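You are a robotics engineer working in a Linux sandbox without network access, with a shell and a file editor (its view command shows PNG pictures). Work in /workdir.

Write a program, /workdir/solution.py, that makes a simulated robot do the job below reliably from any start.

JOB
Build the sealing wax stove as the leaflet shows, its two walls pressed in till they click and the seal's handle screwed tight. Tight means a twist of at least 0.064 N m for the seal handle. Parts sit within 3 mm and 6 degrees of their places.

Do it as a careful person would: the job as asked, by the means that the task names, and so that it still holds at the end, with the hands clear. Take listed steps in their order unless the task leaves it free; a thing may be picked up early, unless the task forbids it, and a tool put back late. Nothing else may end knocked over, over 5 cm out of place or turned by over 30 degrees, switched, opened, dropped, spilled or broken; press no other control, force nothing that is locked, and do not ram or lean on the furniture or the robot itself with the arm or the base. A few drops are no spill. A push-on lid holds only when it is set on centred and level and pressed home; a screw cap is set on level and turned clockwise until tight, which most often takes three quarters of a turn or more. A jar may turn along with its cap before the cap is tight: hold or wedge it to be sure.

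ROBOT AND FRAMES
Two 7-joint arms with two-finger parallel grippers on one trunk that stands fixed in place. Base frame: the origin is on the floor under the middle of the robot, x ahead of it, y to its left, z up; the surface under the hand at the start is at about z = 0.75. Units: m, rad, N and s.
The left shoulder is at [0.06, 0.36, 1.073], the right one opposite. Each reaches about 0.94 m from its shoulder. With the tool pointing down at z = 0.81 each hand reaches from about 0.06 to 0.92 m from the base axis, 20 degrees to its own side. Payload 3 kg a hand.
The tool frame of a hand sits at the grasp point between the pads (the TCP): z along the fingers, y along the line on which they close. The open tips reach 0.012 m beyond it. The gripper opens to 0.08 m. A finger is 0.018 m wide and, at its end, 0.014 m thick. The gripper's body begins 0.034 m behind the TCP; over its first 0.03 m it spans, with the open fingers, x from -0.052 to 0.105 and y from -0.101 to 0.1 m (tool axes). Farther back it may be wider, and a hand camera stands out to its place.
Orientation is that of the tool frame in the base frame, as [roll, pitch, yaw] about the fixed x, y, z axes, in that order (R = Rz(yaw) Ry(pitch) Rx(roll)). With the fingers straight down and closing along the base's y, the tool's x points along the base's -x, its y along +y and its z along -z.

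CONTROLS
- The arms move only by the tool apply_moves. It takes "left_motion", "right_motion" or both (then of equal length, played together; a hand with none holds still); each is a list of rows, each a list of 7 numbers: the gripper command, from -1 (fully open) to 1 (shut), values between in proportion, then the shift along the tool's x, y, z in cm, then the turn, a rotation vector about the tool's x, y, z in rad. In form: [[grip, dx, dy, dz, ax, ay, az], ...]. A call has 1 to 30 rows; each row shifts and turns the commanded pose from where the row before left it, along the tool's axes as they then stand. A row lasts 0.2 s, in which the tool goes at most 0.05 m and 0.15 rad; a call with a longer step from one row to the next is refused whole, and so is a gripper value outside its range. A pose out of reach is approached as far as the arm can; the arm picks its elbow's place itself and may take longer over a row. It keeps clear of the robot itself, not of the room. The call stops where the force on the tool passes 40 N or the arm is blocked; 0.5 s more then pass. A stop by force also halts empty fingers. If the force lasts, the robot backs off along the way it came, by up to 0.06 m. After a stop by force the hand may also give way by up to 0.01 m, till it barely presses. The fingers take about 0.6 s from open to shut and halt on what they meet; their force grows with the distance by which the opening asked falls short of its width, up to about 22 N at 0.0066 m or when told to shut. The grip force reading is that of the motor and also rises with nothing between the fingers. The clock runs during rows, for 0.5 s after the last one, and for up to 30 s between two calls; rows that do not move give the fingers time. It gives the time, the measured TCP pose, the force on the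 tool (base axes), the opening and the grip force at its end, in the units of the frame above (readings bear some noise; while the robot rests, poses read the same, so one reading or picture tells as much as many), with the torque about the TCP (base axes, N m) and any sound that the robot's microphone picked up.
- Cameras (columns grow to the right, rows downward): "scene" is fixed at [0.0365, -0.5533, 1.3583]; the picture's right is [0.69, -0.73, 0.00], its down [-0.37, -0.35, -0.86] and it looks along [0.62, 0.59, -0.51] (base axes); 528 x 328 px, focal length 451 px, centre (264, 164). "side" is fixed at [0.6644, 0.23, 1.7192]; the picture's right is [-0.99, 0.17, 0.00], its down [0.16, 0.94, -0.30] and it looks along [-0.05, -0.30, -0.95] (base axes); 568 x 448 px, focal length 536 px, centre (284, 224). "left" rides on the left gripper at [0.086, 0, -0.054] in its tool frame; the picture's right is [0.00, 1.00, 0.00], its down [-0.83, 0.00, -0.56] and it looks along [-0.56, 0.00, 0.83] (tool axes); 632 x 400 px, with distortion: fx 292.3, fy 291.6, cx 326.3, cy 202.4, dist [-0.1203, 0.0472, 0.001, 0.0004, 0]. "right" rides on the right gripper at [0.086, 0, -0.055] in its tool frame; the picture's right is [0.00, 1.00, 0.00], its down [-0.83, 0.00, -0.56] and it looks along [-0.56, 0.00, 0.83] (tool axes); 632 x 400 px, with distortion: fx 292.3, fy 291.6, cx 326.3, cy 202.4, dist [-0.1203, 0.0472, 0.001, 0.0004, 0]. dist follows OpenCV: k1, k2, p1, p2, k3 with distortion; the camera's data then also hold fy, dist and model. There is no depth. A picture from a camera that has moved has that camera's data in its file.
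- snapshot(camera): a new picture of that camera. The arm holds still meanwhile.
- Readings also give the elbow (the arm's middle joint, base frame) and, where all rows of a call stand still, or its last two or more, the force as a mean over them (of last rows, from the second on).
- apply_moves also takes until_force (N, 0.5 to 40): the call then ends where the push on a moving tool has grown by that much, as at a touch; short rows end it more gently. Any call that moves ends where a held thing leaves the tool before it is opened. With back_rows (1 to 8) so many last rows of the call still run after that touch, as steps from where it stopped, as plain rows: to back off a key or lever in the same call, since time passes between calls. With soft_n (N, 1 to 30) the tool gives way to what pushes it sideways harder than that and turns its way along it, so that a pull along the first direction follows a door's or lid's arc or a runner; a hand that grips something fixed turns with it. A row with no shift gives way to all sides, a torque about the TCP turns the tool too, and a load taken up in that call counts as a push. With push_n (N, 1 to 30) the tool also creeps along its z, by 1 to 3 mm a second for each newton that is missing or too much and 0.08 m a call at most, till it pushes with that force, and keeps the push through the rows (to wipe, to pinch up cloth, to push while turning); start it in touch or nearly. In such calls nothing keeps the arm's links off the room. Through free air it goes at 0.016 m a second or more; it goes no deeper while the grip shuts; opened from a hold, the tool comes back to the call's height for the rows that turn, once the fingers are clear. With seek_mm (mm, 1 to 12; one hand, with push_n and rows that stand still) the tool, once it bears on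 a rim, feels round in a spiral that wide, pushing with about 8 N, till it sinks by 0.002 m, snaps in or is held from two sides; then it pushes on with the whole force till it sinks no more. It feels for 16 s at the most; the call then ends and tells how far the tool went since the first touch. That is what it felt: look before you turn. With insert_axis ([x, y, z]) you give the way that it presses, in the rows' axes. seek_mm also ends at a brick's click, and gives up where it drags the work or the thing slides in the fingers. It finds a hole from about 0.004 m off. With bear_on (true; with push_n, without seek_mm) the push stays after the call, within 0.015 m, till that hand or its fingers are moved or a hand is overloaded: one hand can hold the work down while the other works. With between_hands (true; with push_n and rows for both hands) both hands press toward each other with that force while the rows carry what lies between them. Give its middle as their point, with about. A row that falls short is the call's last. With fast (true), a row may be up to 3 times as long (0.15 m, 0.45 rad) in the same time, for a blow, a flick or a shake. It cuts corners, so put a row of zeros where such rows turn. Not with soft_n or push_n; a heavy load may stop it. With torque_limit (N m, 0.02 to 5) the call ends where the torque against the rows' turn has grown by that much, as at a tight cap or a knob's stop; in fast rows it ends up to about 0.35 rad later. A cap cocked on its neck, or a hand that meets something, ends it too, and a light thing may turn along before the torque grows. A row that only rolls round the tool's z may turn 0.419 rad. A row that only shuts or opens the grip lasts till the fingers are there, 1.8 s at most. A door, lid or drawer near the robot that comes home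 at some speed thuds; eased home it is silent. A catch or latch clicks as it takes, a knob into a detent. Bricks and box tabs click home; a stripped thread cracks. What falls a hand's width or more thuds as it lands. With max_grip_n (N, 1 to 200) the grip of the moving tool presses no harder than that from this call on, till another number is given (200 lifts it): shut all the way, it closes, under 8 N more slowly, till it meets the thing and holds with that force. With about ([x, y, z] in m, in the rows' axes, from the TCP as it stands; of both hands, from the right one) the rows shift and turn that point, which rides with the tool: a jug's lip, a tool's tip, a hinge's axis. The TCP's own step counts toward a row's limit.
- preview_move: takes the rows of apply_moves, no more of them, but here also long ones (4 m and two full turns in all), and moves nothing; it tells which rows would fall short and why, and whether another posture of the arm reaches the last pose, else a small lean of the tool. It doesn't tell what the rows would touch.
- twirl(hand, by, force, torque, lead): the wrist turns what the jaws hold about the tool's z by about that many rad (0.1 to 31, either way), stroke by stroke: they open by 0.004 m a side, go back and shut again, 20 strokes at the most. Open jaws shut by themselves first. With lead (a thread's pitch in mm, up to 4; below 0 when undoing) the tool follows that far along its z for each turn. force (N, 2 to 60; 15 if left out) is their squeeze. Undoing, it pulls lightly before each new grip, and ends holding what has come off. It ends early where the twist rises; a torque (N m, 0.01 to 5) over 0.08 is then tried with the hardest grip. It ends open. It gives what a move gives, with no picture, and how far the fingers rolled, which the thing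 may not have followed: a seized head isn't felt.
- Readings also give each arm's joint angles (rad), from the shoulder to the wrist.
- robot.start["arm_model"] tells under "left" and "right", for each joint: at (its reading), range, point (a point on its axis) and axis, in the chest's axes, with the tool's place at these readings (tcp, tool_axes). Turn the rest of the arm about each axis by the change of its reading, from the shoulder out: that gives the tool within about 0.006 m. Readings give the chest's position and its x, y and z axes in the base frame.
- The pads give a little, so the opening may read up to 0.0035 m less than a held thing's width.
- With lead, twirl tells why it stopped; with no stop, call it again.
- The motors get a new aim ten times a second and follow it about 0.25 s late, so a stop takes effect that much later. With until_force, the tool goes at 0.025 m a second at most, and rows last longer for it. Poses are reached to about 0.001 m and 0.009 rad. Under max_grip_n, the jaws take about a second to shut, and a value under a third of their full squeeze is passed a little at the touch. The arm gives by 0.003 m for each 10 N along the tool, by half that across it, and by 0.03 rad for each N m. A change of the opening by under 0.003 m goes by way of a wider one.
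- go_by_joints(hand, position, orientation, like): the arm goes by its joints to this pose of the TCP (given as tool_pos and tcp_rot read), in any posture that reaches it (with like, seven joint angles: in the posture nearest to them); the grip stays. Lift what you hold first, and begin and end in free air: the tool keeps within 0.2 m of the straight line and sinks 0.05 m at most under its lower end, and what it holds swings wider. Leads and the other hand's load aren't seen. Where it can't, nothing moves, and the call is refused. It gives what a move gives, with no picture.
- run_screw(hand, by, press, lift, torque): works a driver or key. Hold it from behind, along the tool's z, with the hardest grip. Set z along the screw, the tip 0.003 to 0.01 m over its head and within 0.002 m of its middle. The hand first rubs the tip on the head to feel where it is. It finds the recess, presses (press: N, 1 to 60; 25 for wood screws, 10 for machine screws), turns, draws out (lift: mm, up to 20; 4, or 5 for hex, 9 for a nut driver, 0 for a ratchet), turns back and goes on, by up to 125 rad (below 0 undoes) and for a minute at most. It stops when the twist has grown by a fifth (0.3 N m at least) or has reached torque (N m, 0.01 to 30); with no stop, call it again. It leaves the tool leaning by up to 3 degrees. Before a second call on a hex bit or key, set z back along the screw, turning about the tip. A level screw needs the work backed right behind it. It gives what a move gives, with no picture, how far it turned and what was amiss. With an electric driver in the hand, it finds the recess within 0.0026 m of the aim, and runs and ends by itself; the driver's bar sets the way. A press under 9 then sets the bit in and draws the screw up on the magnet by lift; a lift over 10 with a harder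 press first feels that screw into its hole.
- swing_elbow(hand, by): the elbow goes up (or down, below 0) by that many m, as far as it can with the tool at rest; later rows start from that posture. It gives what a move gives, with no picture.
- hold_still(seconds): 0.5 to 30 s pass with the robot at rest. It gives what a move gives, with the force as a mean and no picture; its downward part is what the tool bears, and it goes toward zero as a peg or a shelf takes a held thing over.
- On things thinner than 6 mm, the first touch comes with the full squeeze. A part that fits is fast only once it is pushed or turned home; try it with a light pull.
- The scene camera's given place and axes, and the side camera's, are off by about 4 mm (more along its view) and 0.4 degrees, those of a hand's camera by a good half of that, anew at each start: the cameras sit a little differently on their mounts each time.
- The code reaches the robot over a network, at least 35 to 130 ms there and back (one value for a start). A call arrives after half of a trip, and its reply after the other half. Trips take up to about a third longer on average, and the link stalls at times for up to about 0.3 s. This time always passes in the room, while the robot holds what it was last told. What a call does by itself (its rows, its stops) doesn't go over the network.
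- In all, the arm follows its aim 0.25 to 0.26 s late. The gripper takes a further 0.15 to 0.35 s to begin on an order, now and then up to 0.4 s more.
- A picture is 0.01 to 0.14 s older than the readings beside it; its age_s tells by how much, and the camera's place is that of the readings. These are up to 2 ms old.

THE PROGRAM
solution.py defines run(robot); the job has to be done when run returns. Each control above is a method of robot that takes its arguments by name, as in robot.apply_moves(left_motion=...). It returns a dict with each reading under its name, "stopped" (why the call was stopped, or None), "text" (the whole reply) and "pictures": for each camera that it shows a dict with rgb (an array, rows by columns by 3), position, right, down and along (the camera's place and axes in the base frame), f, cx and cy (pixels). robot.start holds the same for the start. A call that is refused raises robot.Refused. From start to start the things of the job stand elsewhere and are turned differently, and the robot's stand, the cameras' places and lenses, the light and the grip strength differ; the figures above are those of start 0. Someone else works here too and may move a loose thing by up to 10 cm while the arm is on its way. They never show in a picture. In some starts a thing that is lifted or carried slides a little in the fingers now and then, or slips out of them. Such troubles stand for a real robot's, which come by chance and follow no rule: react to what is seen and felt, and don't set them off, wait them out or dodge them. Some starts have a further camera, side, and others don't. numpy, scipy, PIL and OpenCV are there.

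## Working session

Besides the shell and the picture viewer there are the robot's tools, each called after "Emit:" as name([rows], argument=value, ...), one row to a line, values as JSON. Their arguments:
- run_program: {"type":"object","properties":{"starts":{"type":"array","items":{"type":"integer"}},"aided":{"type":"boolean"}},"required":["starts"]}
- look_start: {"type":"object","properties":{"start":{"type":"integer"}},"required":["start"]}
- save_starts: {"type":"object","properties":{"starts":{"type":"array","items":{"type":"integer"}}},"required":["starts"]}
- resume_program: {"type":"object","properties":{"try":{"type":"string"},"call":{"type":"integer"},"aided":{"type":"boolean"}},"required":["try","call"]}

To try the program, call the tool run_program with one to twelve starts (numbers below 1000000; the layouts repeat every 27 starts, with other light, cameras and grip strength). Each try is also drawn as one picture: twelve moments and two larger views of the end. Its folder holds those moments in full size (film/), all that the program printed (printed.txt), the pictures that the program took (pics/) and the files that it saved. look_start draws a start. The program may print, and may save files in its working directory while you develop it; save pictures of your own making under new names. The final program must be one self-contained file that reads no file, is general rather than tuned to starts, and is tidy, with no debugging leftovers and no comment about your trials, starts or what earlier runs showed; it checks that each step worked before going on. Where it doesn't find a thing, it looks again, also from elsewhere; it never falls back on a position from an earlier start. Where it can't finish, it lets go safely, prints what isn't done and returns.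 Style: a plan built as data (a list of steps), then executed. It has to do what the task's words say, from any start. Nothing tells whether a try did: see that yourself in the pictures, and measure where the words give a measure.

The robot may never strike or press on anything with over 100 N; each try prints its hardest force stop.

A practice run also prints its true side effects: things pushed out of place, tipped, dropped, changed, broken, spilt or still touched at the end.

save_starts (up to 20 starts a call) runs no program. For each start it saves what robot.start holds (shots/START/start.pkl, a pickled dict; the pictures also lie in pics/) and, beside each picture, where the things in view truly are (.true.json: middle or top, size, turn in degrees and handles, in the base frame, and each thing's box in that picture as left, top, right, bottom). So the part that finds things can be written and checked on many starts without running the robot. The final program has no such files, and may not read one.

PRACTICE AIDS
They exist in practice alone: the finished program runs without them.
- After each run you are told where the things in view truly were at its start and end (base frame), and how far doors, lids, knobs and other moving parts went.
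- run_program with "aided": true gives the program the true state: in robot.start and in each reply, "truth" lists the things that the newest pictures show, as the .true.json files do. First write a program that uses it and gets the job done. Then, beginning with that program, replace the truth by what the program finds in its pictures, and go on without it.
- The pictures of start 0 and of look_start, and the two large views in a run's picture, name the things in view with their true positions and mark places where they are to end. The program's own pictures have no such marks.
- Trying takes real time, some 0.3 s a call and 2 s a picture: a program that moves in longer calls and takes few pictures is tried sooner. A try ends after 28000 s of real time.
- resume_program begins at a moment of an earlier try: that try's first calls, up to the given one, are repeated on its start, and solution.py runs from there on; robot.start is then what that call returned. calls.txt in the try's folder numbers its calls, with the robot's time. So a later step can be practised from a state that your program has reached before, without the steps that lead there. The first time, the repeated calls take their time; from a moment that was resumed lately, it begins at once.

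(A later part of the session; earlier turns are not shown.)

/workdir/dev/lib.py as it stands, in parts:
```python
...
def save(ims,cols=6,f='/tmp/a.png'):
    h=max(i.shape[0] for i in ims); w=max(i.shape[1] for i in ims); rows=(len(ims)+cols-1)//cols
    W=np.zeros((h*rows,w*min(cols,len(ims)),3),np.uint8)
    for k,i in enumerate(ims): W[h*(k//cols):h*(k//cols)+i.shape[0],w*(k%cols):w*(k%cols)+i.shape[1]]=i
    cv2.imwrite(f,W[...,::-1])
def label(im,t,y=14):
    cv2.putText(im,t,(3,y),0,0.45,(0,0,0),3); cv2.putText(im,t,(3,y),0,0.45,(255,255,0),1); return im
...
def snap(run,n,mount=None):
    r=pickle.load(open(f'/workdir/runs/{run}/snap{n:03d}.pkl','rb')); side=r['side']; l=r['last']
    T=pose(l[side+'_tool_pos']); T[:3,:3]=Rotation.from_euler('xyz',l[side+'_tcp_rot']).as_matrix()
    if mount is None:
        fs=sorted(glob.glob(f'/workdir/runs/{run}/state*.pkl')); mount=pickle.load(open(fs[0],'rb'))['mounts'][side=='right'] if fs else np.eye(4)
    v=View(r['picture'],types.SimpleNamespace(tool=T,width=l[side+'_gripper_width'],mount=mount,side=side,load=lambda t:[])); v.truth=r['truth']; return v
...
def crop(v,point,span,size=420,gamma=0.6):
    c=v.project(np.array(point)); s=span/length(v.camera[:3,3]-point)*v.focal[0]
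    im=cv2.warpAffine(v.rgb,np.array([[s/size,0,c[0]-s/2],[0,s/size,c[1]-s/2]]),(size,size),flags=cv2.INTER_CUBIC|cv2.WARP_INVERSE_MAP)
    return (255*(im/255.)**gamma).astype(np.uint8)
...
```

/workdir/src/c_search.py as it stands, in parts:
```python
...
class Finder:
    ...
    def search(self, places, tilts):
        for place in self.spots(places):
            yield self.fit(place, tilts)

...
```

```bash
cd /workdir && python build.py dev "only=tea light,first wall,second wall,hob,pan" '{"fumble":{"hob":0.6,"pan":0.5},"droplow":{"tea light":0.5,"hob":0.4,"pan":0.4,"any":0.2},"limit":900}' && cat dev/report.py
```

```text
dev 1992 lines
"""python dev/report.py 017 : short account of each try of a run"""
import sys,glob,re
for d in sorted(glob.glob('/workdir/runs/%s_start*'%sys.argv[1]),key=lambda d:int(d.split('start')[-1])):
    L=open(d+'/log.txt').read().split('\n'); o=[]
    for l in L:
        m=re.match(r'\s*([\d.]+) c(\d+) s(\d+) (.*)',l)
        if not m: continue
        t,c,s,r=m.groups()
        if r.startswith('STATE'): o.append('|'+r[6:].split(' call')[0].split()[-1][:4])
        if r.startswith('PICK'): o.append(r.split(' cost')[0][-5:].strip()[0]+('^' if 'ASIDE' in r else ''))
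        if r.startswith('TROUBLE'): o.append('!!s%s[%s]'%(s,r[8:].replace('the ','')[:60]))
        if r.split(' ')[0] in('PRESS','SHOVE','FUMBLE','STOP'): o.append(r.split(' ')[0])
        if r.startswith('DROP'): o.append('DROP'+r[-4:])
        for h in re.findall(r"heard: ([^']*)",r): o.append('<'+h+'>')
        if 'preview:' in r: o.append('~')
    print(d.split('start')[-1],' '.join(o),t+'s')
```

Emit:
run_program(starts=[101,27,36,45,49,44,54,55], aided=true)

```text
start 101: the program ran to its end; ended at 292 s after 213 calls; force stops 0; side effects: none; picture: runs/024_start101/film.png
truly, at the start (base frame, m): stone slab middle [0.682, -0.074, 0.769], turned -91.0 degrees; tea light middle [0.533, -0.1, 0.764], turned -42.0 degrees; hob plate middle [0.602, 0.133, 0.769], turned -91.0 degrees; melting pan middle [0.539, -0.215, 0.771], turned 78.0 degrees; wax bead pot middle [0.507, -0.348, 0.764], turned 109.0 degrees; six-sided seal head middle [0.626, -0.222, 0.77], turned -36.0 degrees; side wall middle [0.712, 0.16, 0.788], turned -91.0 degrees; side wall middle [0.711, 0.1, 0.788], turned -91.0 degrees; seal handle middle [0.748, -0.295, 0.79], turned -142.0 degrees; index card middle [0.84, 0.19, 0.751], turned -87.0 degrees; blue project board middle [0.652, -0.074, 0.759], turned -91.0 degrees; wax stove leaflet middle [0.893, -0.094, 0.883], turned -89.0 degrees; index card middle [0.96, 0.19, 0.751], turned -90.0 degrees
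truly, at the end (base frame, m): stone slab middle [0.682, -0.074, 0.769], turned -91.0 degrees; tea light middle [0.683, -0.032, 0.781], turned 16.0 degrees; hob plate middle [0.683, -0.032, 0.824], turned 89.0 degrees; melting pan middle [0.671, -0.032, 0.825], turned -91.0 degrees; wax bead pot middle [0.507, -0.348, 0.764], turned 109.0 degrees; six-sided seal head middle [0.626, -0.222, 0.77], turned -36.0 degrees; side wall middle [0.682, -0.069, 0.799], turned -91.0 degrees; side wall middle [0.684, 0.005, 0.799], turned -91.0 degrees; seal handle middle [0.748, -0.295, 0.79], turned -142.0 degrees
truly, parts that move: wax warmer switch slides from 0 (shut) to 12 (open) mm: 0 at the start, 0 to 0 on the way, 0 at the end
Trying again, as dropped on purpose.
Trying again, as dropped on purpose.
The stove is built.

start 27: the program ran to its end; ended at 552 s after 512 calls; force stops 0; side effects: none; picture: runs/024_start27/film.png
truly, at the start (base frame, m): stone slab middle [0.657, -0.094, 0.769], turned -167.0 degrees; tea light middle [0.614, -0.253, 0.767], turned 112.0 degrees; hob plate middle [0.584, 0.203, 0.769], turned -88.0 degrees; melting pan middle [0.55, 0.045, 0.769], turned -169.0 degrees; wax bead pot middle [0.677, -0.256, 0.773], turned -41.0 degrees; six-sided seal head middle [0.529, -0.207, 0.766], turned -144.0 degrees; side wall middle [0.694, 0.236, 0.788], turned -88.0 degrees; side wall middle [0.695, 0.176, 0.788], turned -88.0 degrees; seal handle middle [0.737, -0.354, 0.781], turned -7.0 degrees; blue project board middle [0.645, -0.001, 0.759], turned -88.0 degrees; index card middle [0.84, 0.24, 0.751], turned -87.0 degrees; wax stove leaflet middle [0.887, -0.09, 0.883], turned -92.0 degrees
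truly, at the end (base frame, m): stone slab middle [0.657, -0.094, 0.769], turned -167.0 degrees; tea light middle [0.697, -0.085, 0.781], turned 109.0 degrees; hob plate middle [0.584, 0.203, 0.769], turned -88.0 degrees; melting pan middle [0.55, 0.045, 0.769], turned -169.0 degrees; wax bead pot middle [0.677, -0.256, 0.773], turned -41.0 degrees; six-sided seal head middle [0.529, -0.207, 0.766], turned -144.0 degrees; side wall middle [0.77, -0.02, 0.763], turned 14.0 degrees; side wall middle [0.662, -0.093, 0.799], turned -167.0 degrees; seal handle middle [0.737, -0.354, 0.781], turned -7.0 degrees
Trying again, as dropped on purpose.
Trying again, as there is no room for the hand.
Trying again, as there is no room for the hand.
Trying again, as there is no room for the hand.
Trying again, as there is no room for the hand.
Trying again, as there is no room for the hand.
Trying again, as there is no room for the hand.
Trying again, as there is no room for the hand.
Trying again, as there is no room for the hand.
Trying again, as there is no room for the hand.
Trying again, as there is no room for the hand.
Trying again, as there is no room for the hand.
Stopped: trying again does not help. Not done: second wall, hob, pan.

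start 36: the program ran to its end; ended at 344 s after 281 calls; force stops 0; side effects: none; picture: runs/024_start36/film.png
truly, at the start (base frame, m): stone slab middle [0.613, -0.139, 0.769], turned -95.0 degrees; tea light middle [0.445, -0.109, 0.767], turned 137.0 degrees; hob plate middle [0.49, 0.085, 0.769], turned -90.0 degrees; melting pan middle [0.585, -0.489, 0.76], turned -55.0 degrees; wax bead pot middle [0.615, -0.418, 0.768], turned 155.0 degrees; six-sided seal head middle [0.44, -0.356, 0.77], turned -45.0 degrees; side wall middle [0.6, 0.115, 0.788], turned -90.0 degrees; side wall middle [0.6, 0.055, 0.788], turned -90.0 degrees; seal handle middle [0.56, -0.338, 0.79], turned 87.0 degrees; blue project board middle [0.545, -0.12, 0.759], turned -90.0 degrees; wax stove leaflet middle [0.785, -0.14, 0.883], turned -90.0 degrees; index card middle [0.74, 0.14, 0.751], turned -87.0 degrees
truly, at the end (base frame, m): stone slab middle [0.613, -0.139, 0.769], turned -95.0 degrees; tea light middle [0.616, -0.097, 0.781], turned 130.0 degrees; hob plate middle [0.617, -0.097, 0.824], turned -96.0 degrees; melting pan middle [0.604, -0.096, 0.825], turned -96.0 degrees; wax bead pot middle [0.615, -0.418, 0.768], turned 155.0 degrees; six-sided seal head middle [0.44, -0.356, 0.77], turned -45.0 degrees; side wall middle [0.62, -0.06, 0.799], turned -95.0 degrees; side wall middle [0.613, -0.134, 0.799], turned -95.0 degrees; seal handle middle [0.56, -0.338, 0.79], turned 87.0 degrees
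Trying again, as dropped on purpose.
The hob is not seen in its seat.
The stove is built.

start 45: the program ran to its end; ended at 572 s after 404 calls; force stops 0; side effects: none; picture: runs/024_start45/film.png
truly, at the start (base frame, m): stone slab middle [0.718, -0.06, 0.769], turned -89.0 degrees; tea light middle [0.604, -0.022, 0.767], turned -140.0 degrees; hob plate middle [0.631, 0.144, 0.769], turned -89.0 degrees; melting pan middle [0.579, -0.105, 0.773], turned 69.0 degrees; wax bead pot middle [0.731, -0.369, 0.766], turned 0.0 degrees; six-sided seal head middle [0.732, -0.436, 0.761], turned 63.0 degrees; side wall middle [0.74, 0.175, 0.788], turned -89.0 degrees; side wall middle [0.741, 0.115, 0.788], turned -89.0 degrees; seal handle middle [0.661, -0.189, 0.79], turned -84.0 degrees; blue project board middle [0.688, -0.06, 0.759], turned -89.0 degrees; index card middle [0.89, 0.19, 0.751], turned -87.0 degrees; wax stove leaflet middle [0.921, -0.103, 0.883], turned -91.0 degrees
truly, at the end (base frame, m): stone slab middle [0.718, -0.06, 0.769], turned -89.0 degrees; tea light middle [0.717, -0.018, 0.781], turned -134.0 degrees; hob plate middle [0.718, -0.018, 0.824], turned 91.0 degrees; melting pan middle [0.705, -0.017, 0.825], turned -91.0 degrees; wax bead pot middle [0.731, -0.369, 0.766], turned 0.0 degrees; six-sided seal head middle [0.732, -0.436, 0.761], turned 63.0 degrees; side wall middle [0.717, 0.019, 0.799], turned -90.0 degrees; side wall middle [0.718, -0.055, 0.799], turned -89.0 degrees; seal handle middle [0.661, -0.189, 0.79], turned -84.0 degrees
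The hob is not seen in its seat.
The pan is not seen in its seat.
Trying again, as there is no room for the hand.
Trying again, as there is no room for the hand.
Trying again, as the fingers met something on their way down to the pan.
The stove is built.

start 49: the program ran to its end; ended at 891 s after 634 calls; force stops 0; side effects: none; picture: runs/024_start49/film.png
truly, at the start (base frame, m): stone slab middle [0.755, -0.018, 0.769], turned -78.0 degrees; tea light middle [0.572, -0.107, 0.763], turned -41.0 degrees; hob plate middle [0.64, 0.185, 0.769], turned -90.0 degrees; melting pan middle [0.731, -0.245, 0.769], turned -23.0 degrees; wax bead pot middle [0.6, -0.043, 0.773], turned -11.0 degrees; six-sided seal head middle [0.799, -0.349, 0.761], turned 138.0 degrees; side wall middle [0.75, 0.215, 0.788], turned -90.0 degrees; side wall middle [0.75, 0.155, 0.788], turned -90.0 degrees; seal handle middle [0.729, -0.173, 0.79], turned 0.0 degrees; index card middle [0.89, 0.24, 0.751], turned -87.0 degrees; blue project board middle [0.695, -0.02, 0.759], turned -90.0 degrees
truly, at the end (base frame, m): stone slab middle [0.755, -0.018, 0.769], turned -78.0 degrees; tea light middle [0.746, 0.022, 0.781], turned 27.0 degrees; hob plate middle [0.813, 0.037, 0.768], turned 99.0 degrees; melting pan middle [0.731, -0.245, 0.769], turned -23.0 degrees; wax bead pot middle [0.6, -0.043, 0.773], turned -11.0 degrees; six-sided seal head middle [0.799, -0.349, 0.761], turned 138.0 degrees; side wall middle [0.754, -0.013, 0.799], turned -78.0 degrees; side wall middle [0.739, 0.059, 0.799], turned -78.0 degrees; seal handle middle [0.729, -0.173, 0.79], turned 0.0 degrees
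truly, parts that move: print key slides from 0 (shut) to 2 (open) mm: -0 at the start, -0 to -0 on the way, -0 at the end
Trying again, as dropped on purpose.
Trying again, as there is no room for the hand.
Trying again, as there is no room for the hand.
Trying again, as there is no room for the hand.
Trying again, as the hob is not to be seen.
Trying again, as there is no room for the hand.
Trying again, as the hob is not to be seen.
Stopped: trying again does not help. Not done: hob, pan.

start 44: the program ran to its end; ended at 266 s after 212 calls; force stops 0; side effects: none; picture: runs/024_start44/film.png
truly, at the start (base frame, m): stone slab middle [0.634, 0.006, 0.769], turned -88.0 degrees; tea light middle [0.53, 0.072, 0.767], turned 92.0 degrees; hob plate middle [0.543, 0.208, 0.769], turned -88.0 degrees; melting pan middle [0.531, -0.039, 0.769], turned -119.0 degrees; wax bead pot middle [0.661, -0.372, 0.764], turned 7.0 degrees; six-sided seal head middle [0.512, -0.304, 0.761], turned -41.0 degrees; side wall middle [0.652, 0.241, 0.788], turned -88.0 degrees; side wall middle [0.654, 0.181, 0.788], turned -88.0 degrees; seal handle middle [0.594, -0.175, 0.79], turned 87.0 degrees; index card middle [0.79, 0.24, 0.751], turned -87.0 degrees; blue project board middle [0.604, 0.005, 0.759], turned -88.0 degrees; wax stove leaflet middle [0.835, -0.04, 0.883], turned -90.0 degrees
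truly, at the end (base frame, m): stone slab middle [0.634, 0.006, 0.769], turned -88.0 degrees; tea light middle [0.633, 0.048, 0.781], turned 87.0 degrees; hob plate middle [0.633, 0.047, 0.824], turned -89.0 degrees; melting pan middle [0.62, 0.047, 0.825], turned -88.0 degrees; wax bead pot middle [0.661, -0.372, 0.764], turned 7.0 degrees; six-sided seal head middle [0.512, -0.304, 0.761], turned -41.0 degrees; side wall middle [0.632, 0.085, 0.799], turned -88.0 degrees; side wall middle [0.634, 0.011, 0.799], turned -88.0 degrees; seal handle middle [0.594, -0.175, 0.79], turned 87.0 degrees
truly, parts that move: print key slides from 0 (shut) to 2 (open) mm: -0 at the start, -0 to -0 on the way, -0 at the end; wax warmer switch slides from 0 (shut) to 12 (open) mm: 0 at the start, 0 to 0 on the way, 0 at the end
Trying again, as dropped on purpose.
The stove is built.

start 54: the program ran to its end; ended at 280 s after 220 calls; force stops 0; side effects: none; picture: runs/024_start54/film.png
truly, at the start (base frame, m): stone slab middle [0.657, -0.094, 0.769], turned -167.0 degrees; tea light middle [0.614, -0.254, 0.767], turned 112.0 degrees; hob plate middle [0.585, 0.203, 0.769], turned -88.0 degrees; melting pan middle [0.55, 0.045, 0.769], turned -169.0 degrees; wax bead pot middle [0.677, -0.256, 0.773], turned -41.0 degrees; six-sided seal head middle [0.529, -0.207, 0.766], turned -144.0 degrees; side wall middle [0.694, 0.236, 0.788], turned -88.0 degrees; side wall middle [0.695, 0.176, 0.788], turned -88.0 degrees; seal handle middle [0.737, -0.354, 0.781], turned -7.0 degrees; blue project board middle [0.645, -0.001, 0.759], turned -88.0 degrees; index card middle [0.84, 0.24, 0.751], turned -87.0 degrees
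truly, at the end (base frame, m): stone slab middle [0.657, -0.094, 0.769], turned -167.0 degrees; tea light middle [0.698, -0.084, 0.781], turned 160.0 degrees; hob plate middle [0.697, -0.085, 0.824], turned -167.0 degrees; melting pan middle [0.694, -0.072, 0.825], turned -166.0 degrees; wax bead pot middle [0.677, -0.256, 0.773], turned -41.0 degrees; six-sided seal head middle [0.529, -0.207, 0.766], turned -144.0 degrees; side wall middle [0.733, -0.076, 0.799], turned 13.0 degrees; side wall middle [0.661, -0.093, 0.799], turned -167.0 degrees; seal handle middle [0.737, -0.354, 0.781], turned -7.0 degrees
truly, parts that move: print key slides from 0 (shut) to 2 (open) mm: -0 at the start, -0 to -0 on the way, -0 at the end; wax warmer switch slides from 0 (shut) to 12 (open) mm: 0 at the start, 0 to 0 on the way, 0 at the end
Trying again, as dropped on purpose.
The stove is built.

start 55: the program ran to its end; ended at 312 s after 231 calls; force stops 0; side effects: none; picture: runs/024_start55/film.png
truly, at the start (base frame, m): stone slab middle [0.457, 0.128, 0.769], turned 94.0 degrees; tea light middle [0.377, -0.051, 0.763], turned -170.0 degrees; hob plate middle [0.434, 0.294, 0.769], turned -88.0 degrees; melting pan middle [0.579, 0.059, 0.769], turned -120.0 degrees; wax bead pot middle [0.498, -0.166, 0.773], turned 170.0 degrees; six-sided seal head middle [0.447, -0.228, 0.761], turned 139.0 degrees; side wall middle [0.543, 0.327, 0.788], turned -88.0 degrees; side wall middle [0.545, 0.267, 0.788], turned -88.0 degrees; seal handle middle [0.525, -0.116, 0.79], turned 93.0 degrees; blue project board middle [0.496, 0.091, 0.759], turned -88.0 degrees; index card middle [0.69, 0.34, 0.751], turned -87.0 degrees; wax stove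 leaflet middle [0.735, 0.06, 0.883], turned -90.0 degrees
truly, at the end (base frame, m): stone slab middle [0.456, 0.128, 0.769], turned 94.0 degrees; tea light middle [0.459, 0.087, 0.781], turned -164.0 degrees; hob plate middle [0.459, 0.086, 0.824], turned -86.0 degrees; melting pan middle [0.472, 0.087, 0.825], turned 95.0 degrees; wax bead pot middle [0.498, -0.166, 0.773], turned 170.0 degrees; six-sided seal head middle [0.447, -0.228, 0.761], turned 139.0 degrees; side wall middle [0.462, 0.049, 0.799], turned -86.0 degrees; side wall middle [0.457, 0.123, 0.799], turned -86.0 degrees; seal handle middle [0.525, -0.117, 0.79], turned 93.0 degrees
truly, parts that move: print key slides from 0 (shut) to 2 (open) mm: -0 at the start, -0 to -0 on the way, -0 at the end
The hob is not seen in its seat.
The stove is built.
```

```bash
cd /workdir; python dev/report.py 024 | cut -c1-420; for d in runs/024_*; do echo -n "${d#runs/024_start} "; grep -A1 -E "height .* off" $d/log.txt | grep -B1 -E "TRUTH (hob)" | grep -v '^--' | sed -E 's/^ *[0-9.]+ c[0-9]+ s[0-9]+ +//; s/TRUTH hob//; s/tilt.*//' | tr '\n' ' '; echo; done
python - <<'E'
import cv2,numpy as np,glob
ims=[]
for s in (27,49,45):
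    fs=sorted(glob.glob(f'runs/024_start{s}/film/*')); print(fs[-3:])
E
```

```text
27 |ligh r |wall l <snap> |wall l DROPwall !!s29[dropped on purpose] |wall !!s47[there is no room for hand] |wall !!s61[there is no room for hand] |wall !!s73[there is no room for hand] |wall !!s85[there is no room for hand] |wall !!s93[there is no room for hand] |wall !!s103[there is no room for hand] |wall !!s113[there is no room for hand] |wall !!s129[there is no room for hand] |wall !!s139[there is no room for ha
36 |ligh l |wall r <snap> |wall l <snap> |hob r DROP hob !!s38[dropped on purpose] |hob r FUMBLE !!s53[not in seat hob] |hob r |pan r |end 339.4s
44 |ligh r DROPight !!s17[dropped on purpose] |ligh |wall l <snap> |wall l <snap> |hob r |pan l |end 260.6s
45 |ligh r |wall l <snap> |wall l <snap> |hob l FUMBLE <pop, pop> !!s45[not in seat hob] PRESS <snap> PRESS <snap> |hob r <pop, pop> <snap> PRESS <snap> |pan l FUMBLE !!s61[not in seat pan] |pan !!s69[there is no room for hand] |pan !!s79[there is no room for hand] |pan r <pop, pop> !!s88[fingers met something on their way down to pan] PRESS PRESS <snap> PRESS <snap> |pan |end 566.3s
49 |ligh l |wall l <snap> |wall l <snap> |hob l DROP hob !!s42[dropped on purpose] |hob !!s65[there is no room for hand] |hob !!s75[there is no room for hand] |hob !!s87[there is no room for hand] |hob !!s129[hob is not to be seen] |hob !!s150[there is no room for hand] !!s189[hob is not to be seen] STOP 883.8s
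54 |ligh r DROPight !!s15[dropped on purpose] |ligh r |wall l <snap> |wall l <snap> |hob r |pan r |end 274.9s
55 |ligh l |wall l <snap> |wall l <snap> |hob r FUMBLE !!s41[not in seat hob] |hob l |pan l |end 306.5s
101 |ligh l DROPight !!s19[dropped on purpose] |ligh |wall l <snap> |wall l <snap> |hob l DROP hob !!s39[dropped on purpose] |hob |pan l |end 286.7s
101 
27 
36 height 5.8 off [-0.  -0.2]  err [-0.7  1.2  0.1]  height 5.3 off [0.2 0.5]  err [-0.8  0.7 -0.4]  
44 height 5.6 off [0.3 0.3]  err [ 0.6  0.6 -0.1]  
45 height 6.0 off [ 0.3 -0.4]  err [0.7 1.  0.3]  height 5.6 off [0.5 0.1]  err [ 0.3  0.1 -0.1]  
49 
54 height 5.9 off [0.3 0.2]  err [0.9 0.4 0.2]  
55 height 6.3 off [-0.4 -0.2]  err [0.8 0.2 0.6]  height 5.2 off [-0.4  0.1]  err [ 1.1 -0.2  0.5]  
['runs/024_start27/film/09_372s.png', 'runs/024_start27/film/10_460s.png', 'runs/024_start27/film/11_552s.png']
['runs/024_start49/film/09_658s.png', 'runs/024_start49/film/10_776s.png', 'runs/024_start49/film/11_891s.png']
['runs/024_start45/film/09_384s.png', 'runs/024_start45/film/10_478s.png', 'runs/024_start45/film/11_572s.png']
```

```bash
cd /workdir && cat > dev/t32.py <<'E'
from lib import *
ims=[]
for run,ns,p in (('024_start27',(46,47),(0.77,-0.02,0.765)),('024_start49',(64,65),(0.80,0.037,0.77)),('024_start45',(68,69),(0.715,-0.018,0.825))):
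    for n in ns:
        v=snap(run,n); ims.append(label(crop(v,p,0.26,440,0.75),run[4:]+' s%d'%n))
save(ims,3)
E
cd dev && python t32.py; cd ..; sed -n '/DROP low/,$p' runs/024_start27/log.txt | cut -c1-150 | head -42;  sed -n '/DROP low/,$p' runs/024_start49/log.txt | grep -vE "candidate.* -?0\.0" | cut -c1-150 | head -32
```

```text
 158.1 c117 s29 DROP low second wall
 164.6 c120 s29 TROUBLE dropped on purpose
 175.4 c127 s31   candidate second wall 0.0 (733.9 -79.2 778.8) T0.0 y-166.6
 175.4 c127 s31   candidate second wall -0.0 (696.9 174.8 758.7) T0.0 y-88.3
 175.4 c127 s31   candidate second wall -0.0 (695.1 234.8 758.7) T0.0 y-88.3
 175.4 c127 s31   candidate second wall 0.38 (774.8 -49.0 762.7) T95.0 y67.1
 182.5 c133 s33   candidate second wall 0.0 (733.3 -78.7 778.4) T0.0 y-164.0
 182.5 c133 s33   candidate second wall -0.0 (696.9 174.8 758.7) T0.0 y-88.3
 182.5 c133 s33   candidate second wall -0.0 (695.1 234.8 758.7) T0.0 y-88.3
 182.5 c133 s33   candidate second wall 0.38 (772.0 2.7 761.4) T87.7 y-162.8
 188.0 c139 s35   candidate second wall 0.46 (772.3 2.8 762.2) T87.7 y-160.7
 188.0 c139 s35   candidate second wall -0.0 (697.8 175.5 758.7) T0.0 y-89.0
 188.0 c139 s35   candidate second wall -0.0 (695.1 234.8 758.7) T0.0 y-88.3
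 188.0 c139 s35   candidate second wall 0.42 (772.4 2.8 761.7) T87.1 y23.2
 195.0 c145 s37   candidate second wall 0.48 (772.3 3.1 760.7) T86.8 y-156.5
 195.0 c145 s37   candidate second wall -0.0 (698.9 176.5 758.2) T6.3 y-90.0
 195.0 c145 s37   candidate second wall -0.0 (696.1 233.2 757.9) T0.0 y-83.3
 195.0 c145 s37   candidate second wall 0.45 (770.5 -49.2 764.9) T94.0 y27.4
 195.0 c145 s37     TRUTH second wall err [ 1.6 -5.6 -0.6] tilt 87/92 yaw -156/14.0
 200.6 c151 s39   slab 0.74 (657.6 -94.9 778.3) T0.0 y-166.6
 200.6 c151 s39 VERIFY first wall share 0.69 [ 0.2  0.1 -0.2] [ 0.3 -0.2 -0. ]
 200.6 c151 s39     TRUTH first wall err [ 0.4 -0.7  0. ] tilt 0/0 yaw -167/-167.0
 200.6 c151 s39 VERIFY tea light share 0.66 [-1.1 -0.4 -0.1] [-1.9 -2.7 -0.2]
 200.6 c151 s39     TRUTH tea light err [ 1.4 -0.2 -0.2] tilt 0/0 yaw -167/109.0
 200.6 c151 s39 STATE second wall call 151 cpu 17
 205.9 c157 s41   candidate second wall 0.48 (772.0 2.8 763.2) T89.3 y-174.2
 205.9 c157 s41   candidate second wall -0.0 (697.5 176.6 758.9) T0.0 y-92.9
 205.9 c157 s41   candidate second wall -0.0 (695.1 234.8 758.7) T0.0 y-88.3
 205.9 c157 s41   candidate second wall 0.39 (772.1 3.1 763.0) T89.9 y-179.0
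 213.2 c163 s43   candidate second wall 0.47 (772.3 3.1 760.5) T86.8 y-155.7
 213.2 c163 s43   candidate second wall -0.0 (698.4 177.3 758.6) T7.5 y-93.1
 213.2 c163 s43   candidate second wall -0.0 (693.7 232.9 757.9) T0.0 y-84.0
 213.2 c163 s43   candidate second wall 0.44 (770.5 -49.8 765.1) T93.2 y23.4
 213.2 c163 s43     TRUTH second wall err [ 1.6 -5.6 -0.9] tilt 87/92 yaw -156/14.0
 219.3 c169 s45   candidate second wall 0.48 (773.0 2.9 761.4) T87.0 y-153.9
 219.3 c169 s45   candidate second wall -0.0 (697.2 176.2 758.5) T0.0 y-90.5
 219.3 c169 s45   candidate second wall -0.0 (695.1 234.8 758.7) T0.0 y-88.3
 219.3 c169 s45   candidate second wall 0.42 (772.7 -50.4 761.5) T89.0 y168.1
 226.4 c175 s47   candidate second wall 0.52 (772.3 3.1 760.4) T86.8 y-155.9
 226.4 c175 s47     TRUTH second wall err [ 1.7 -5.6 -1. ] tilt 87/92 yaw -156/14.0
 226.4 c175 s47 TROUBLE there is no room for the hand
 231.7 c181 s49   candidate second wall 0.46 (772.6 2.5 761.8) T87.7 y-160.4
 206.9 c158 s42 DROP low hob
 215.6 c161 s42 TROUBLE dropped on purpose
 220.8 c167 s44   candidate hob 0.37 (816.0 36.0 764.1) T34.0 y99.3
 220.8 c167 s44   candidate hob 0.22 (768.2 59.2 811.2) T57.2 y145.8
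 220.8 c167 s44   candidate hob 0.19 (784.8 45.5 791.1) T59.0 y13.8
 230.3 c173 s46   candidate hob 0.1 (758.7 18.5 822.1) T0.0 y103.1
 230.3 c173 s46   candidate hob 0.19 (822.8 36.0 758.0) T17.5 y101.1
 230.3 c173 s46   candidate hob 0.19 (782.4 -15.6 814.8) T46.8 y-7.3
 230.3 c173 s46   candidate hob 0.27 (794.8 22.6 782.0) T58.3 y111.5
 250.4 c189 s51   candidate hob 0.28 (965.5 -570.4 754.0) T10.9 y126.3
 250.4 c189 s51   candidate hob 0.28 (766.3 9.5 824.5) T44.1 y78.0
 250.4 c189 s51   candidate hob 0.33 (784.3 66.3 806.6) T46.3 y55.4
 263.8 c196 s53   candidate hob 0.21 (783.8 67.5 808.7) T45.6 y55.3
 263.8 c196 s53   candidate hob 0.23 (819.2 32.9 762.5) T24.1 y-78.4
 263.8 c196 s53   candidate hob 0.21 (818.0 38.4 763.1) T25.3 y94.9
 263.8 c196 s53   candidate hob 0.14 (807.3 54.2 791.3) T48.8 y-147.5
 263.8 c196 s53   candidate hob 0.17 (796.3 67.0 803.9) T48.9 y47.7
 263.8 c196 s53   candidate hob 0.14 (811.9 3.4 780.2) T48.8 y116.0
 273.1 c202 s55   candidate hob 0.15 (784.9 67.2 807.3) T45.2 y56.3
 273.1 c202 s55   candidate hob 0.21 (789.7 11.5 796.9) T67.6 y-101.5
 273.1 c202 s55   candidate hob 0.42 (811.7 35.4 767.4) T38.8 y-80.9
 273.1 c202 s55   candidate hob 0.24 (813.9 36.1 767.1) T31.9 y99.0
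 273.1 c202 s55   candidate hob 0.17 (807.6 72.1 790.8) T48.9 y31.3
 282.1 c208 s57   candidate hob 0.51 (813.4 35.1 765.4) T38.9 y-80.3
 282.1 c208 s57     TRUTH hob err [ 1.6 -1.7 -1.1] tilt 39/40 yaw -80/99.0
 293.4 c215 s59   slab 0.62 (754.7 -18.6 778.3) T0.0 y-78.2
 293.4 c215 s59 VERIFY second wall share 0.64 [-0.6 -0.4  0.1] [ 0.1 -0.5 -0.1]
 293.4 c215 s59     TRUTH second wall err [-0.4 -0.3  0. ] tilt 0/0 yaw -78/-78.0
 293.4 c215 s59 VERIFY first wall share 0.68 [-0.6 -0.1  0.1] [-0.1 -0.1  0.2]
 293.4 c215 s59     TRUTH first wall err [-0.3 -0.7  0. ] tilt 0/0 yaw -78/-78.0
 293.4 c215 s59 VERIFY tea light share 0.72 [-0.9 -1.4  1. ] [-4.8 -1.4 18.7]
 293.4 c215 s59     TRUTH tea light err [ 0.1  0.5 -0.2] tilt 0/0 yaw -78/27.0
```

View /tmp/a.png

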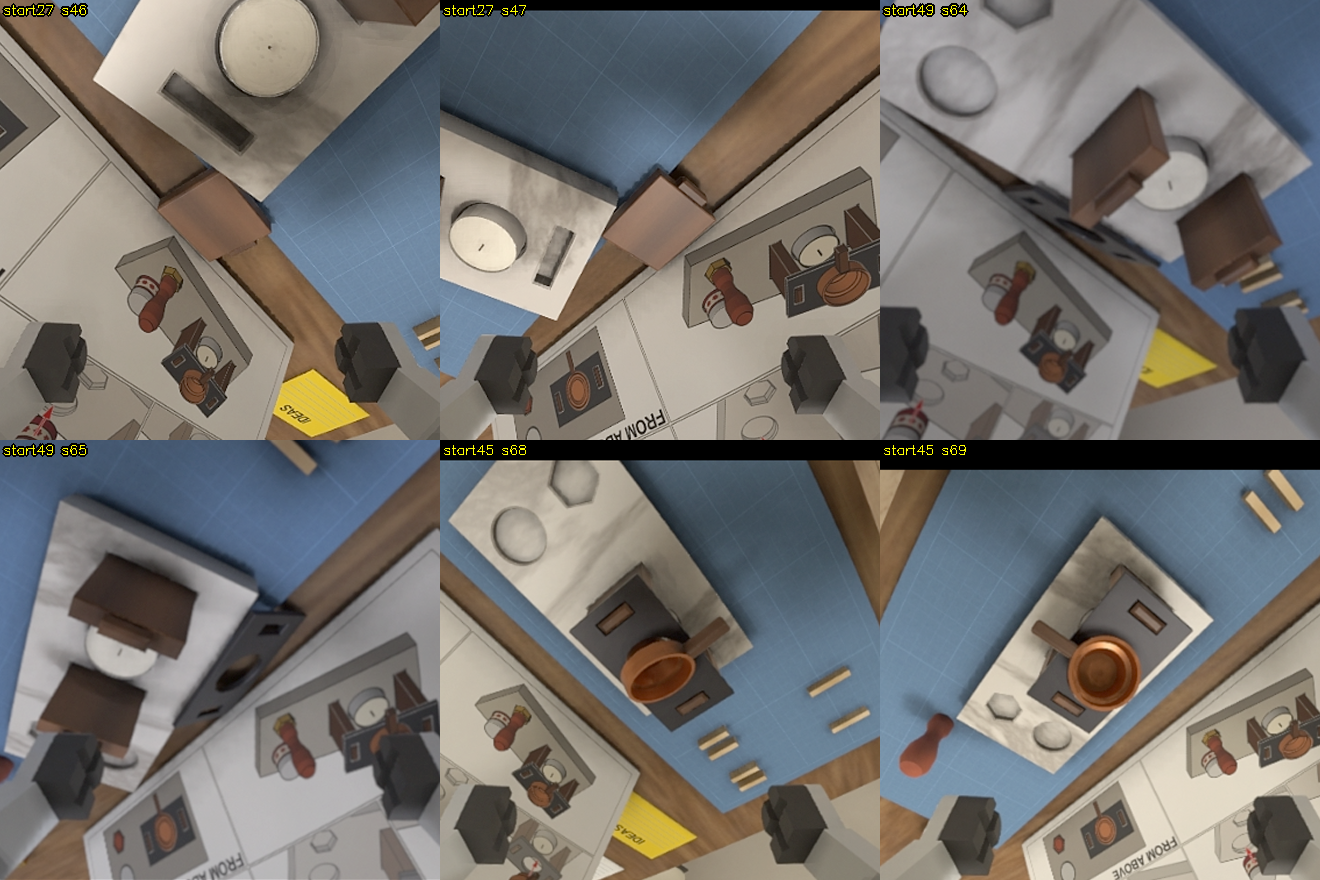

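```bash
cd /workdir && python - <<'E'
import glob,re
n=0;picks=0
for d in sorted(glob.glob('runs/01[1-9]_*')+glob.glob('runs/02*')):
    try: L=open(d+'/log.txt').read().split('\n')
    except: continue
    n+=1; part=None; out=[]
    for l in L:
        m=re.match(r'\s*([\d.]+) c(\d+) s(\d+) (.*)',l)
        if not m: continue
        t,c,s,r=m.groups(); t=float(t)
        if r.startswith('PICK'): part=re.match(r'PICK (.*?) (left|right)',r).group(1); picks+=1; t0=None;loads=0
        if 'max_grip_n' in r and part and t0 is None: t0=t
        if r.strip().startswith('load'):
            loads+=1; mv=re.search(r'moved \[([^\]]*)\]',r)
            if mv and max(abs(float(x)) for x in mv.group(1).split())>2.6: out.append('%s:slid%s@%.0fs'%(part.split()[-1],[round(float(x)) for x in mv.group(1).split()],t-(t0 or t)))
        if 'left the tool' in r: out.append('%s:OUT@%.1fs L%d z%s'%(part.split()[-1],t-(t0 or t),loads,re.search(r' z(\d+)',r).group(1)))
    if out: print(d[5:].replace('start',''),' '.join(out)[:230])
print(n,picks)
E
```

```text
Traceback (most recent call last):
  File "<stdin>", line 16, in <module>
AttributeError: 'NoneType' object has no attribute 'group'
```

```bash
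cd /workdir && cat > dev/slips.py <<'E'
import glob,re,sys
n=0;picks=0
for d in sorted(sum([glob.glob('/workdir/runs/%s*'%r) for r in sys.argv[1:]],[])):
    try: L=open(d+'/log.txt').read().split('\n')
    except: continue
    n+=1; part=None; out=[]
    for l in L:
        m=re.match(r'\s*([\d.]+) c(\d+) s(\d+) (.*)',l)
        if not m: continue
        t,c,s,r=m.groups(); t=float(t)
        if r.startswith('PICK'): part=re.match(r'PICK (.*?) (left|right)',r).group(1).split()[-1]; picks+=1; t0=None;loads=0
        if 'max_grip_n' in r and part and t0 is None: t0=t
        if r.strip().startswith('load'):
            loads+=1; mv=re.search(r'moved \[([^\]]*)\]',r)
            if mv and max(abs(float(x)) for x in mv.group(1).split())>2.6: out.append('%s:slid%s@%.0fs'%(part,[round(float(x)) for x in mv.group(1).split()],t-(t0 or t)))
        if 'left the tool' in r and part: out.append('%s:OUT@%.1fs L%d z%s'%(part,t-(t0 or t),loads,(re.findall(r' z(\d+)',r) or ['?'])[0]))
    if out: print(d.split('/')[-1].replace('start',''),' '.join(out)[:230])
print(n,picks)
E
python dev/slips.py 01[1-9] 02
```

```text
011_9 handle:OUT@4.1s L0 z900 handle:OUT@4.1s L0 z?
012_9 handle:OUT@4.2s L0 z899 handle:OUT@4.2s L0 z?
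015_20 handle:OUT@4.7s L0 z899 handle:OUT@4.7s L0 z?
016_20 head:slid[0, 0, 3]@4s handle:OUT@2.8s L0 z834
017_18 handle:slid[0, 1, 18]@7s
017_22 handle:OUT@6.4s L0 z898 handle:OUT@6.4s L0 z?
019_1 pan:OUT@2.4s L0 z806 pan:OUT@4.0s L0 z873 pan:OUT@4.0s L0 z?
019_12 wall:OUT@4.2s L0 z892 wall:OUT@4.2s L0 z?
019_25 hob:slid[5, 0, 1]@5s head:OUT@2.5s L0 z808
020_2 hob:slid[-3, 0, 1]@5s pan:OUT@4.2s L0 z868 pan:OUT@4.2s L0 z?
020_6 wall:slid[-1, 0, 23]@5s wall:OUT@3.9s L0 z893 wall:OUT@3.9s L0 z? wall:OUT@2.4s L0 z798 wall:slid[-5, -1, 3]@12s wall:slid[2, 1, -6]@36s
020_7 pan:slid[0, 0, 4]@5s
021_39 hob:slid[0, -1, 6]@7s pan:slid[-2, 0, 4]@5s handle:OUT@4.2s L0 z896 handle:OUT@5.9s L0 z?
021_47 wall:slid[0, 2, 12]@5s
021_48 pan:slid[-4, -1, 8]@7s
021_53 pot:OUT@2.3s L0 z793
022_27 light:slid[-1, 0, 6]@5s light:OUT@9.2s L1 z813
022_51 wall:OUT@4.8s L0 z892 wall:OUT@6.6s L0 z? hob:OUT@5.5s L0 z860 hob:OUT@8.4s L0 z? pan:OUT@4.2s L0 z867 pan:OUT@7.1s L0 z?
024_54 pan:slid[-2, 0, 5]@4s
60 371
```

```bash
cd /workdir && grep -l SHOVE runs/*/log.txt; sed -n '/FUMBLE hob/,$p' runs/024_start45/log.txt | grep -vE "candidate.* -?0\.[012]|STATE|still there|  slab |VERIFY (tea|first|second)|TRUTH (tea|first|second)" | cut -c1-170 | head -90; cat dev/t24.py
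```

```text
 210.8 c162 s41 FUMBLE hob 163
 213.9 c165 s41   over rim (714.6 -16.4 830.6) T0.3 y89.7 target (714.3 -16.6 822.3) T0.0 y90.1
 215.4 c166 s41    > apply l {'until_force': 2.5} ['heard: pop, pop'] row 5: touch z834.0 F [0.3, 0.2, 0.0] M [-0.03, 0.0, 0.0] w49.6
 215.4 c166 s41   height 6.0 off [ 0.3 -0.4]
 215.4 c166 s41     TRUTH hob err [0.7 1.  0.3] tilt 0/0 yaw 90/90.0
 216.6 c167 s41     TRUTH hob err [0.7 1.1 3.4] tilt 0/11 yaw 90/90.0
 223.8 c174 s43 VERIFY hob share 0.62 [-4.   0.4  3.8] [12.1 -0.4 -0.1]
 223.8 c174 s43     TRUTH hob err [ 3.8  0.8 -2.7] tilt 0/11 yaw -90/90.0
 230.9 c180 s45 VERIFY hob share 0.63 [-3.6  0.4  3.9] [11.3 -0.1 -0.2]
 230.9 c180 s45     TRUTH hob err [ 3.4  0.6 -2.7] tilt 0/11 yaw -90/90.0
 230.9 c180 s45 TROUBLE not in seat hob
 230.9 c180 s45 PRESS second wall left (717.1 19.6 840.3) T180.0 y-179.6
 237.2 c184 s45    > apply l {'until_force': 2.5} ['heard: snap'] row 3: touch z844.3 F [0.3, -0.4, -0.2] M [-0.02, 0.0, 0.0] w0.0
 239.2 c185 s45 PRESS first wall right (717.6 -54.4 840.3) T180.0 y-179.6
 251.1 c190 s45    > apply r {'until_force': 2.5} ['heard: snap'] row 6: touch z844.2 F [0.4, 0.1, 0.3] M [-0.02, 0.0, 0.0] w0.1
 256.8 c197 s47   candidate hob 0.62 (715.1 -17.6 825.5) T12.0 y-89.1
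 256.8 c197 s47     TRUTH hob err [0.7 0.4 0.5] tilt 12/11 yaw -89/91.0
 256.8 c197 s47 PICK hob right cost 1.8 (714.1 -17.6 830.4) T168.0 y-89.1 w50 (717.4 -17.4 827.3) T180.0 y-89.6 
 264.9 c202 s48    > apply r {'until_force': 4}   z831.0 F [0.0, 1.0, 0.0] M [-0.02, 0.0, -0.02] w65.7
 266.8 c203 s48    > apply r {'max_grip_n': 15} ['heard: pop, pop']  z830.8 F [0.3, -0.8, -0.3] M [-0.06, 0.02, -0.02] w49.7
 270.7 c207 s49   load [0.53 0.38 0.39] moved [-0.6 -0.4 -0.2] [-0.6 -0.3 -0.2]
 270.7 c207 s49     TRUTH hob err [0.9 0.3 0.2] tilt 1/1 yaw -89/90.0
 272.8 c208 s49    > apply r {'until_force': 5}   z845.8 F [0.6, -0.8, -1.1] M [0.0, 0.0, 0.02] w49.7
 272.8 c209 s50   load [0.54 0.39] moved [-0.1  0.2  0. ] [-0.1 -0.1  0.1]
 272.8 c209 s50     TRUTH hob err [-0.   0.3  0.3] tilt 0/0 yaw -89/90.0
 274.7 c210 s50    > apply r {'until_force': 5}   z835.7 F [-0.1, 0.2, -0.8] M [-0.02, -0.02, -0.02] w49.7
 274.7 c210 s50   over rim (717.9 -17.9 830.2) T0.0 y-89.5 target (717.7 -18.0 822.3) T0.0 y-89.6
 276.1 c211 s50    > apply r {'until_force': 2.5}   z833.4 F [-0.1, 0.9, -1.2] M [0.01, 0.02, 0.05] w49.7
 276.1 c211 s50   height 5.6 off [0.5 0.1]
 276.1 c211 s50     TRUTH hob err [ 0.3  0.1 -0.1] tilt 0/0 yaw -90/90.0
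 277.2 c212 s50    > apply r {} ['heard: snap']  z833.5 F [-0.2, -0.8, 0.2] M [0.02, 0.05, 0.01] w58.5
 277.2 c212 s50     TRUTH hob err [0.3 0.1 6. ] tilt 0/0 yaw -90/91.0
 284.4 c219 s52 VERIFY hob share 0.66 [-0.1 -0.  -0.3] [-0.3  0.1  0.7]
 284.4 c219 s52     TRUTH hob err [0.2 0.4 0.3] tilt 0/0 yaw -89/91.0
 284.4 c219 s52 PRESS second wall left (717.8 19.4 840.3) T180.0 y-179.4
 297.1 c224 s52    > apply l {'until_force': 2.5} ['heard: snap'] row 8: touch z839.9 F [-0.1, -0.5, -0.1] M [0.0, 0.0, 0.0] w0.0
 303.7 c231 s54   candidate pan 0.63 (576.3 -99.0 758.6) T36.1 y68.0
 303.7 c231 s54     TRUTH pan err [0.1 0.6 0.7] tilt 36/35 yaw 68/68.0
 303.7 c231 s54 PICK pan left cost 5.8 (567.3 -96.9 780.3) T167.5 y-166.0 w41 (714.1 -21.7 838.2) T140.0 y45.6 
 312.8 c236 s55    > apply l {'until_force': 4}   z779.9 F [0.3, 0.7, 0.0] M [0.03, 0.02, -0.01] w57.0
 314.8 c237 s55    > apply l {'max_grip_n': 15}   z779.9 F [1.0, 0.3, 0.1] M [-0.01, 0.04, 0.03] w40.3
 323.4 c241 s56   load [0.53 0.39 0.14] moved [0.3 0.7 1.2] [-0.   2.3 -3.5]
 323.4 c241 s56     TRUTH pan err [0.2 0.  1. ] tilt 3/4 yaw -87/-87.0
 325.3 c242 s56    > apply l {'until_force': 5}   z858.8 F [0.1, -0.8, -0.5] M [0.0, 0.0, 0.04] w40.3
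 325.3 c243 s57   load [0.54 0.39 0.19] moved [-0.  -0.1 -0.2] [-0.1  0.6 -0.1]
 325.3 c243 s57     TRUTH pan err [ 0.1 -0.4  0.9] tilt 1/1 yaw -90/-90.0
 327.1 c244 s57    > apply l {'until_force': 5}   z852.5 F [-0.6, -0.5, -0.3] M [0.04, 0.02, -0.03] w40.3
 327.1 c244 s57 FUMBLE pan 280
 331.8 c248 s57   over rim (718.0 -25.2 828.0) T0.4 y-89.9 target (718.5 -25.2 815.3) T0.0 y-89.6
 333.2 c249 s57    > apply l {'until_force': 2.5}  row 4: touch z848.4 F [0.2, 0.0, -0.9] M [-0.02, 0.04, 0.0] w40.3
 333.2 c249 s57   height 10.7 off [ 0.2 -0.8]
 333.2 c249 s57     TRUTH pan err [ 0.2 -0.   0.5] tilt 0/1 yaw -90/-90.0
 334.3 c250 s57     TRUTH pan err [ 0.2 -2.8  3.5] tilt 0/20 yaw -90/-88.0
 343.8 c257 s59 VERIFY pan share 0.53 [-0.2 -3.   6.5] [  2.9 -29.4   1.3]
 343.8 c257 s59     TRUTH pan err [ 0.6  3.6 -5.1] tilt 0/30 yaw -90/-89.0
 351.0 c263 s61 VERIFY pan share 0.36 [ 2.4 -3.3  3. ] [  4.3 -14.6   2. ]
 351.0 c263 s61     TRUTH pan err [ 0.   3.5 -5.1] tilt 0/30 yaw -90/-89.0
 351.0 c263 s61 TROUBLE not in seat pan
 363.8 c270 s63   candidate pan 0.37 (721.5 -23.3 819.2) T15.8 y87.2
 373.2 c276 s65   candidate pan 0.44 (720.8 -23.0 819.4) T15.7 y-87.5
 373.2 c276 s65   candidate pan 0.37 (717.1 -18.1 849.6) T168.5 y96.0
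 373.2 c276 s65     TRUTH pan err [ 2.3 -0.2 -2.5] tilt 16/30 yaw -88/-89.0
 383.8 c282 s67   candidate pan 0.37 (721.2 -23.4 818.9) T15.5 y83.8
 383.8 c282 s67   candidate pan 0.3 (719.9 -17.4 848.5) T171.5 y-77.5
 394.9 c288 s69   candidate pan 0.37 (719.7 -23.5 819.6) T15.8 y-92.4
 394.9 c288 s69   candidate pan 0.31 (717.1 -16.4 826.3) T0.0 y-91.2
 394.9 c288 s69     TRUTH pan err [ 1.9  0.7 -1.8] tilt 16/30 yaw -92/-89.0
 394.9 c288 s69 TROUBLE there is no room for the hand
 403.6 c294 s71   candidate pan 0.32 (719.8 -23.9 819.3) T17.6 y71.0
 403.6 c294 s71   candidate pan 0.3 (718.4 -18.3 848.6) T173.4 y-78.5
 414.3 c300 s73   candidate pan 0.44 (719.1 -24.4 820.7) T21.1 y-88.8
 414.3 c300 s73   candidate pan 0.35 (719.6 -17.3 848.4) T173.1 y94.1
 414.3 c300 s73     TRUTH pan err [ 1.6  0.1 -0.6] tilt 21/30 yaw -89/-89.0
 421.7 c306 s75 VERIFY hob share 0.55 [ 0.  -0.  -0.5] [-0.4  0.1  0.5]
 421.7 c306 s75     TRUTH hob err [-0.1  0.5  0.3] tilt 0/0 yaw -89/91.0
 427.4 c312 s77   candidate pan 0.5 (719.0 -25.8 823.1) T30.1 y78.5
 427.4 c312 s77     TRUTH pan err [25.6 -1.1  3.1] tilt 30/30 yaw 79/-89.0
 432.2 c318 s79   candidate pan 0.52 (718.8 -26.0 823.6) T30.4 y-88.4
 432.2 c318 s79     TRUTH pan err [ 0.7 -0.3  1.1] tilt 30/30 yaw -88/-89.0
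 432.2 c318 s79 TROUBLE there is no room for the hand
 437.2 c324 s81   candidate pan 0.49 (718.9 -25.8 823.2) T30.3 y48.1
 448.1 c330 s83   candidate pan 0.55 (718.8 -25.9 823.4) T30.3 y-88.0
 448.1 c330 s83     TRUTH pan err [ 0.7 -0.3  1. ] tilt 30/30 yaw -88/-89.0
 452.8 c336 s85 VERIFY hob share 0.56 [ 0.  -0.  -0.6] [-0.5  0.1  0.5]
 452.8 c336 s85     TRUTH hob err [0.  0.4 0.3] tilt 0/0 yaw -89/91.0
 458.3 c342 s87   candidate pan 0.5 (718.8 -25.9 823.4) T30.4 y47.9
 458.3 c342 s87     TRUTH pan err [22.7 -6.   6. ] tilt 30/30 yaw 48/-89.0
 458.3 c342 s87 PICK pan right cost 4.2 (717.7 -17.8 845.2) T179.4 y-82.8 w41 (715.2 -14.8 838.2) T150.0 y135.6 
 467.9 c347 s88    > apply r {'until_force': 4} ['heard: pop, pop'] row 10: touch z847.9 F [0.5, -0.5, 1.5] M [0.01, 0.01, 0.0] w56.6
 469.6 c348 s88 TROUBLE the fingers met something on their way down to the pan
from t14 import *
rng=np.random.default_rng(int(sys.argv[1]))
def settle(B,name,P):
    b=Body(KINDS[name].shape,P); k=KINDS[name]
    if b.tilt<(k.slack+6)*DEG: b=b.levelled()
    elif b.tilt<115*DEG: b=Body(b.shape,nudged(b.centred,0,unit(np.cross(Z,b.pose[:3,2]))*(math.pi/2-b.tilt))@pose(-b.shape.middle))
    p=points_of([b]); return Body(b.shape,shifted(b.pose,Z*(ground(p,B.scene())-p[:,2]).max()))
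def top(B,name):
    im=np.full((400,400,3),40,np.uint8); c=B.bodies[name].middle
    for n,b in B.bodies.items():
        if n=='table': continue
        for p in points_of([b]): cv2.circle(im,(int(200-(p[1]-c[1])*1000),int(200-(p[0]-c[0])*1000)),1,(255,80,80) if n==name else (60,60,160) if n=='board' else (200,200,200),-1)
    return im
ims=[]
for name in sys.argv[3:]:
  name=name.replace('_',' ')
  for trial in range(int(sys.argv[2])):
    n=int(rng.integers(27)); B,K=world(n); P=Planner(B); t0=time.time()
    for st in PLAN:
        seat=B.bodies[st.host].pose@pose(np.array(st.place)*MM)
        if st.part==name: break
        B.bodies[st.part]=Body(KINDS[st.part].shape,seat)
    sh=KINDS[name].shape; origin=B.bodies.pop(name).middle
    for _ in range(500):
        tilt=0 if name=='hob' else 90
        T=pose(origin+rng.normal(size=3)*(0.04,0.04,0),Z*rng.uniform(0,6.3))@pose(turn=Y*tilt*DEG)@pose(turn=Z*(30*DEG if 'head' in name else 0)*0)@pose(-sh.middle)
        b=settle(B,name,T); g=ground(points_of([b]),B.scene())
        if np.ptp(g)==0 and room([b],[x for x in B.scene() if x.shape not in LOW_GROUND])>0.001 and carry(inverse(B.bodies['board'].pose),b.middle)[1]>-0.13: break
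    B.bodies[name]=b; o=f'{name} {n:2d} '; aside=False
    for k in range(6):
        h=P.to_seat(st,seat,B.arms)
        if not(h and (h.cost<8 or aside)): h=P.to_spare_spot(name,seat,B.arms) or h
        if h and h.direct: o+=show(h,B,name); break
        if h: o+='ASIDE '+show(h,B,name)+f' T{Body(sh,h.target).tilt/DEG:.0f}; '; B.bodies[name]=settle(B,name,h.target); aside=True; continue
        try: arm,a,c=P.to_shove(name)
        except Trouble: o+='FAIL'; ims.append(label(top(B,name),o[:30]+' g%d'%len(P.usable_grasps(name)[0]))); break
        o+='SHOVE; '; B.bodies[name]=settle(B,name,shifted(B.bodies[name].pose,(c-a)[:3,3]*0.9))
    else: o+='LOOP'
    print(o,'%.0fs'%(time.time()-t0),flush=True)
if ims: save(ims,4,'/tmp/f%s.png'%sys.argv[1])
```

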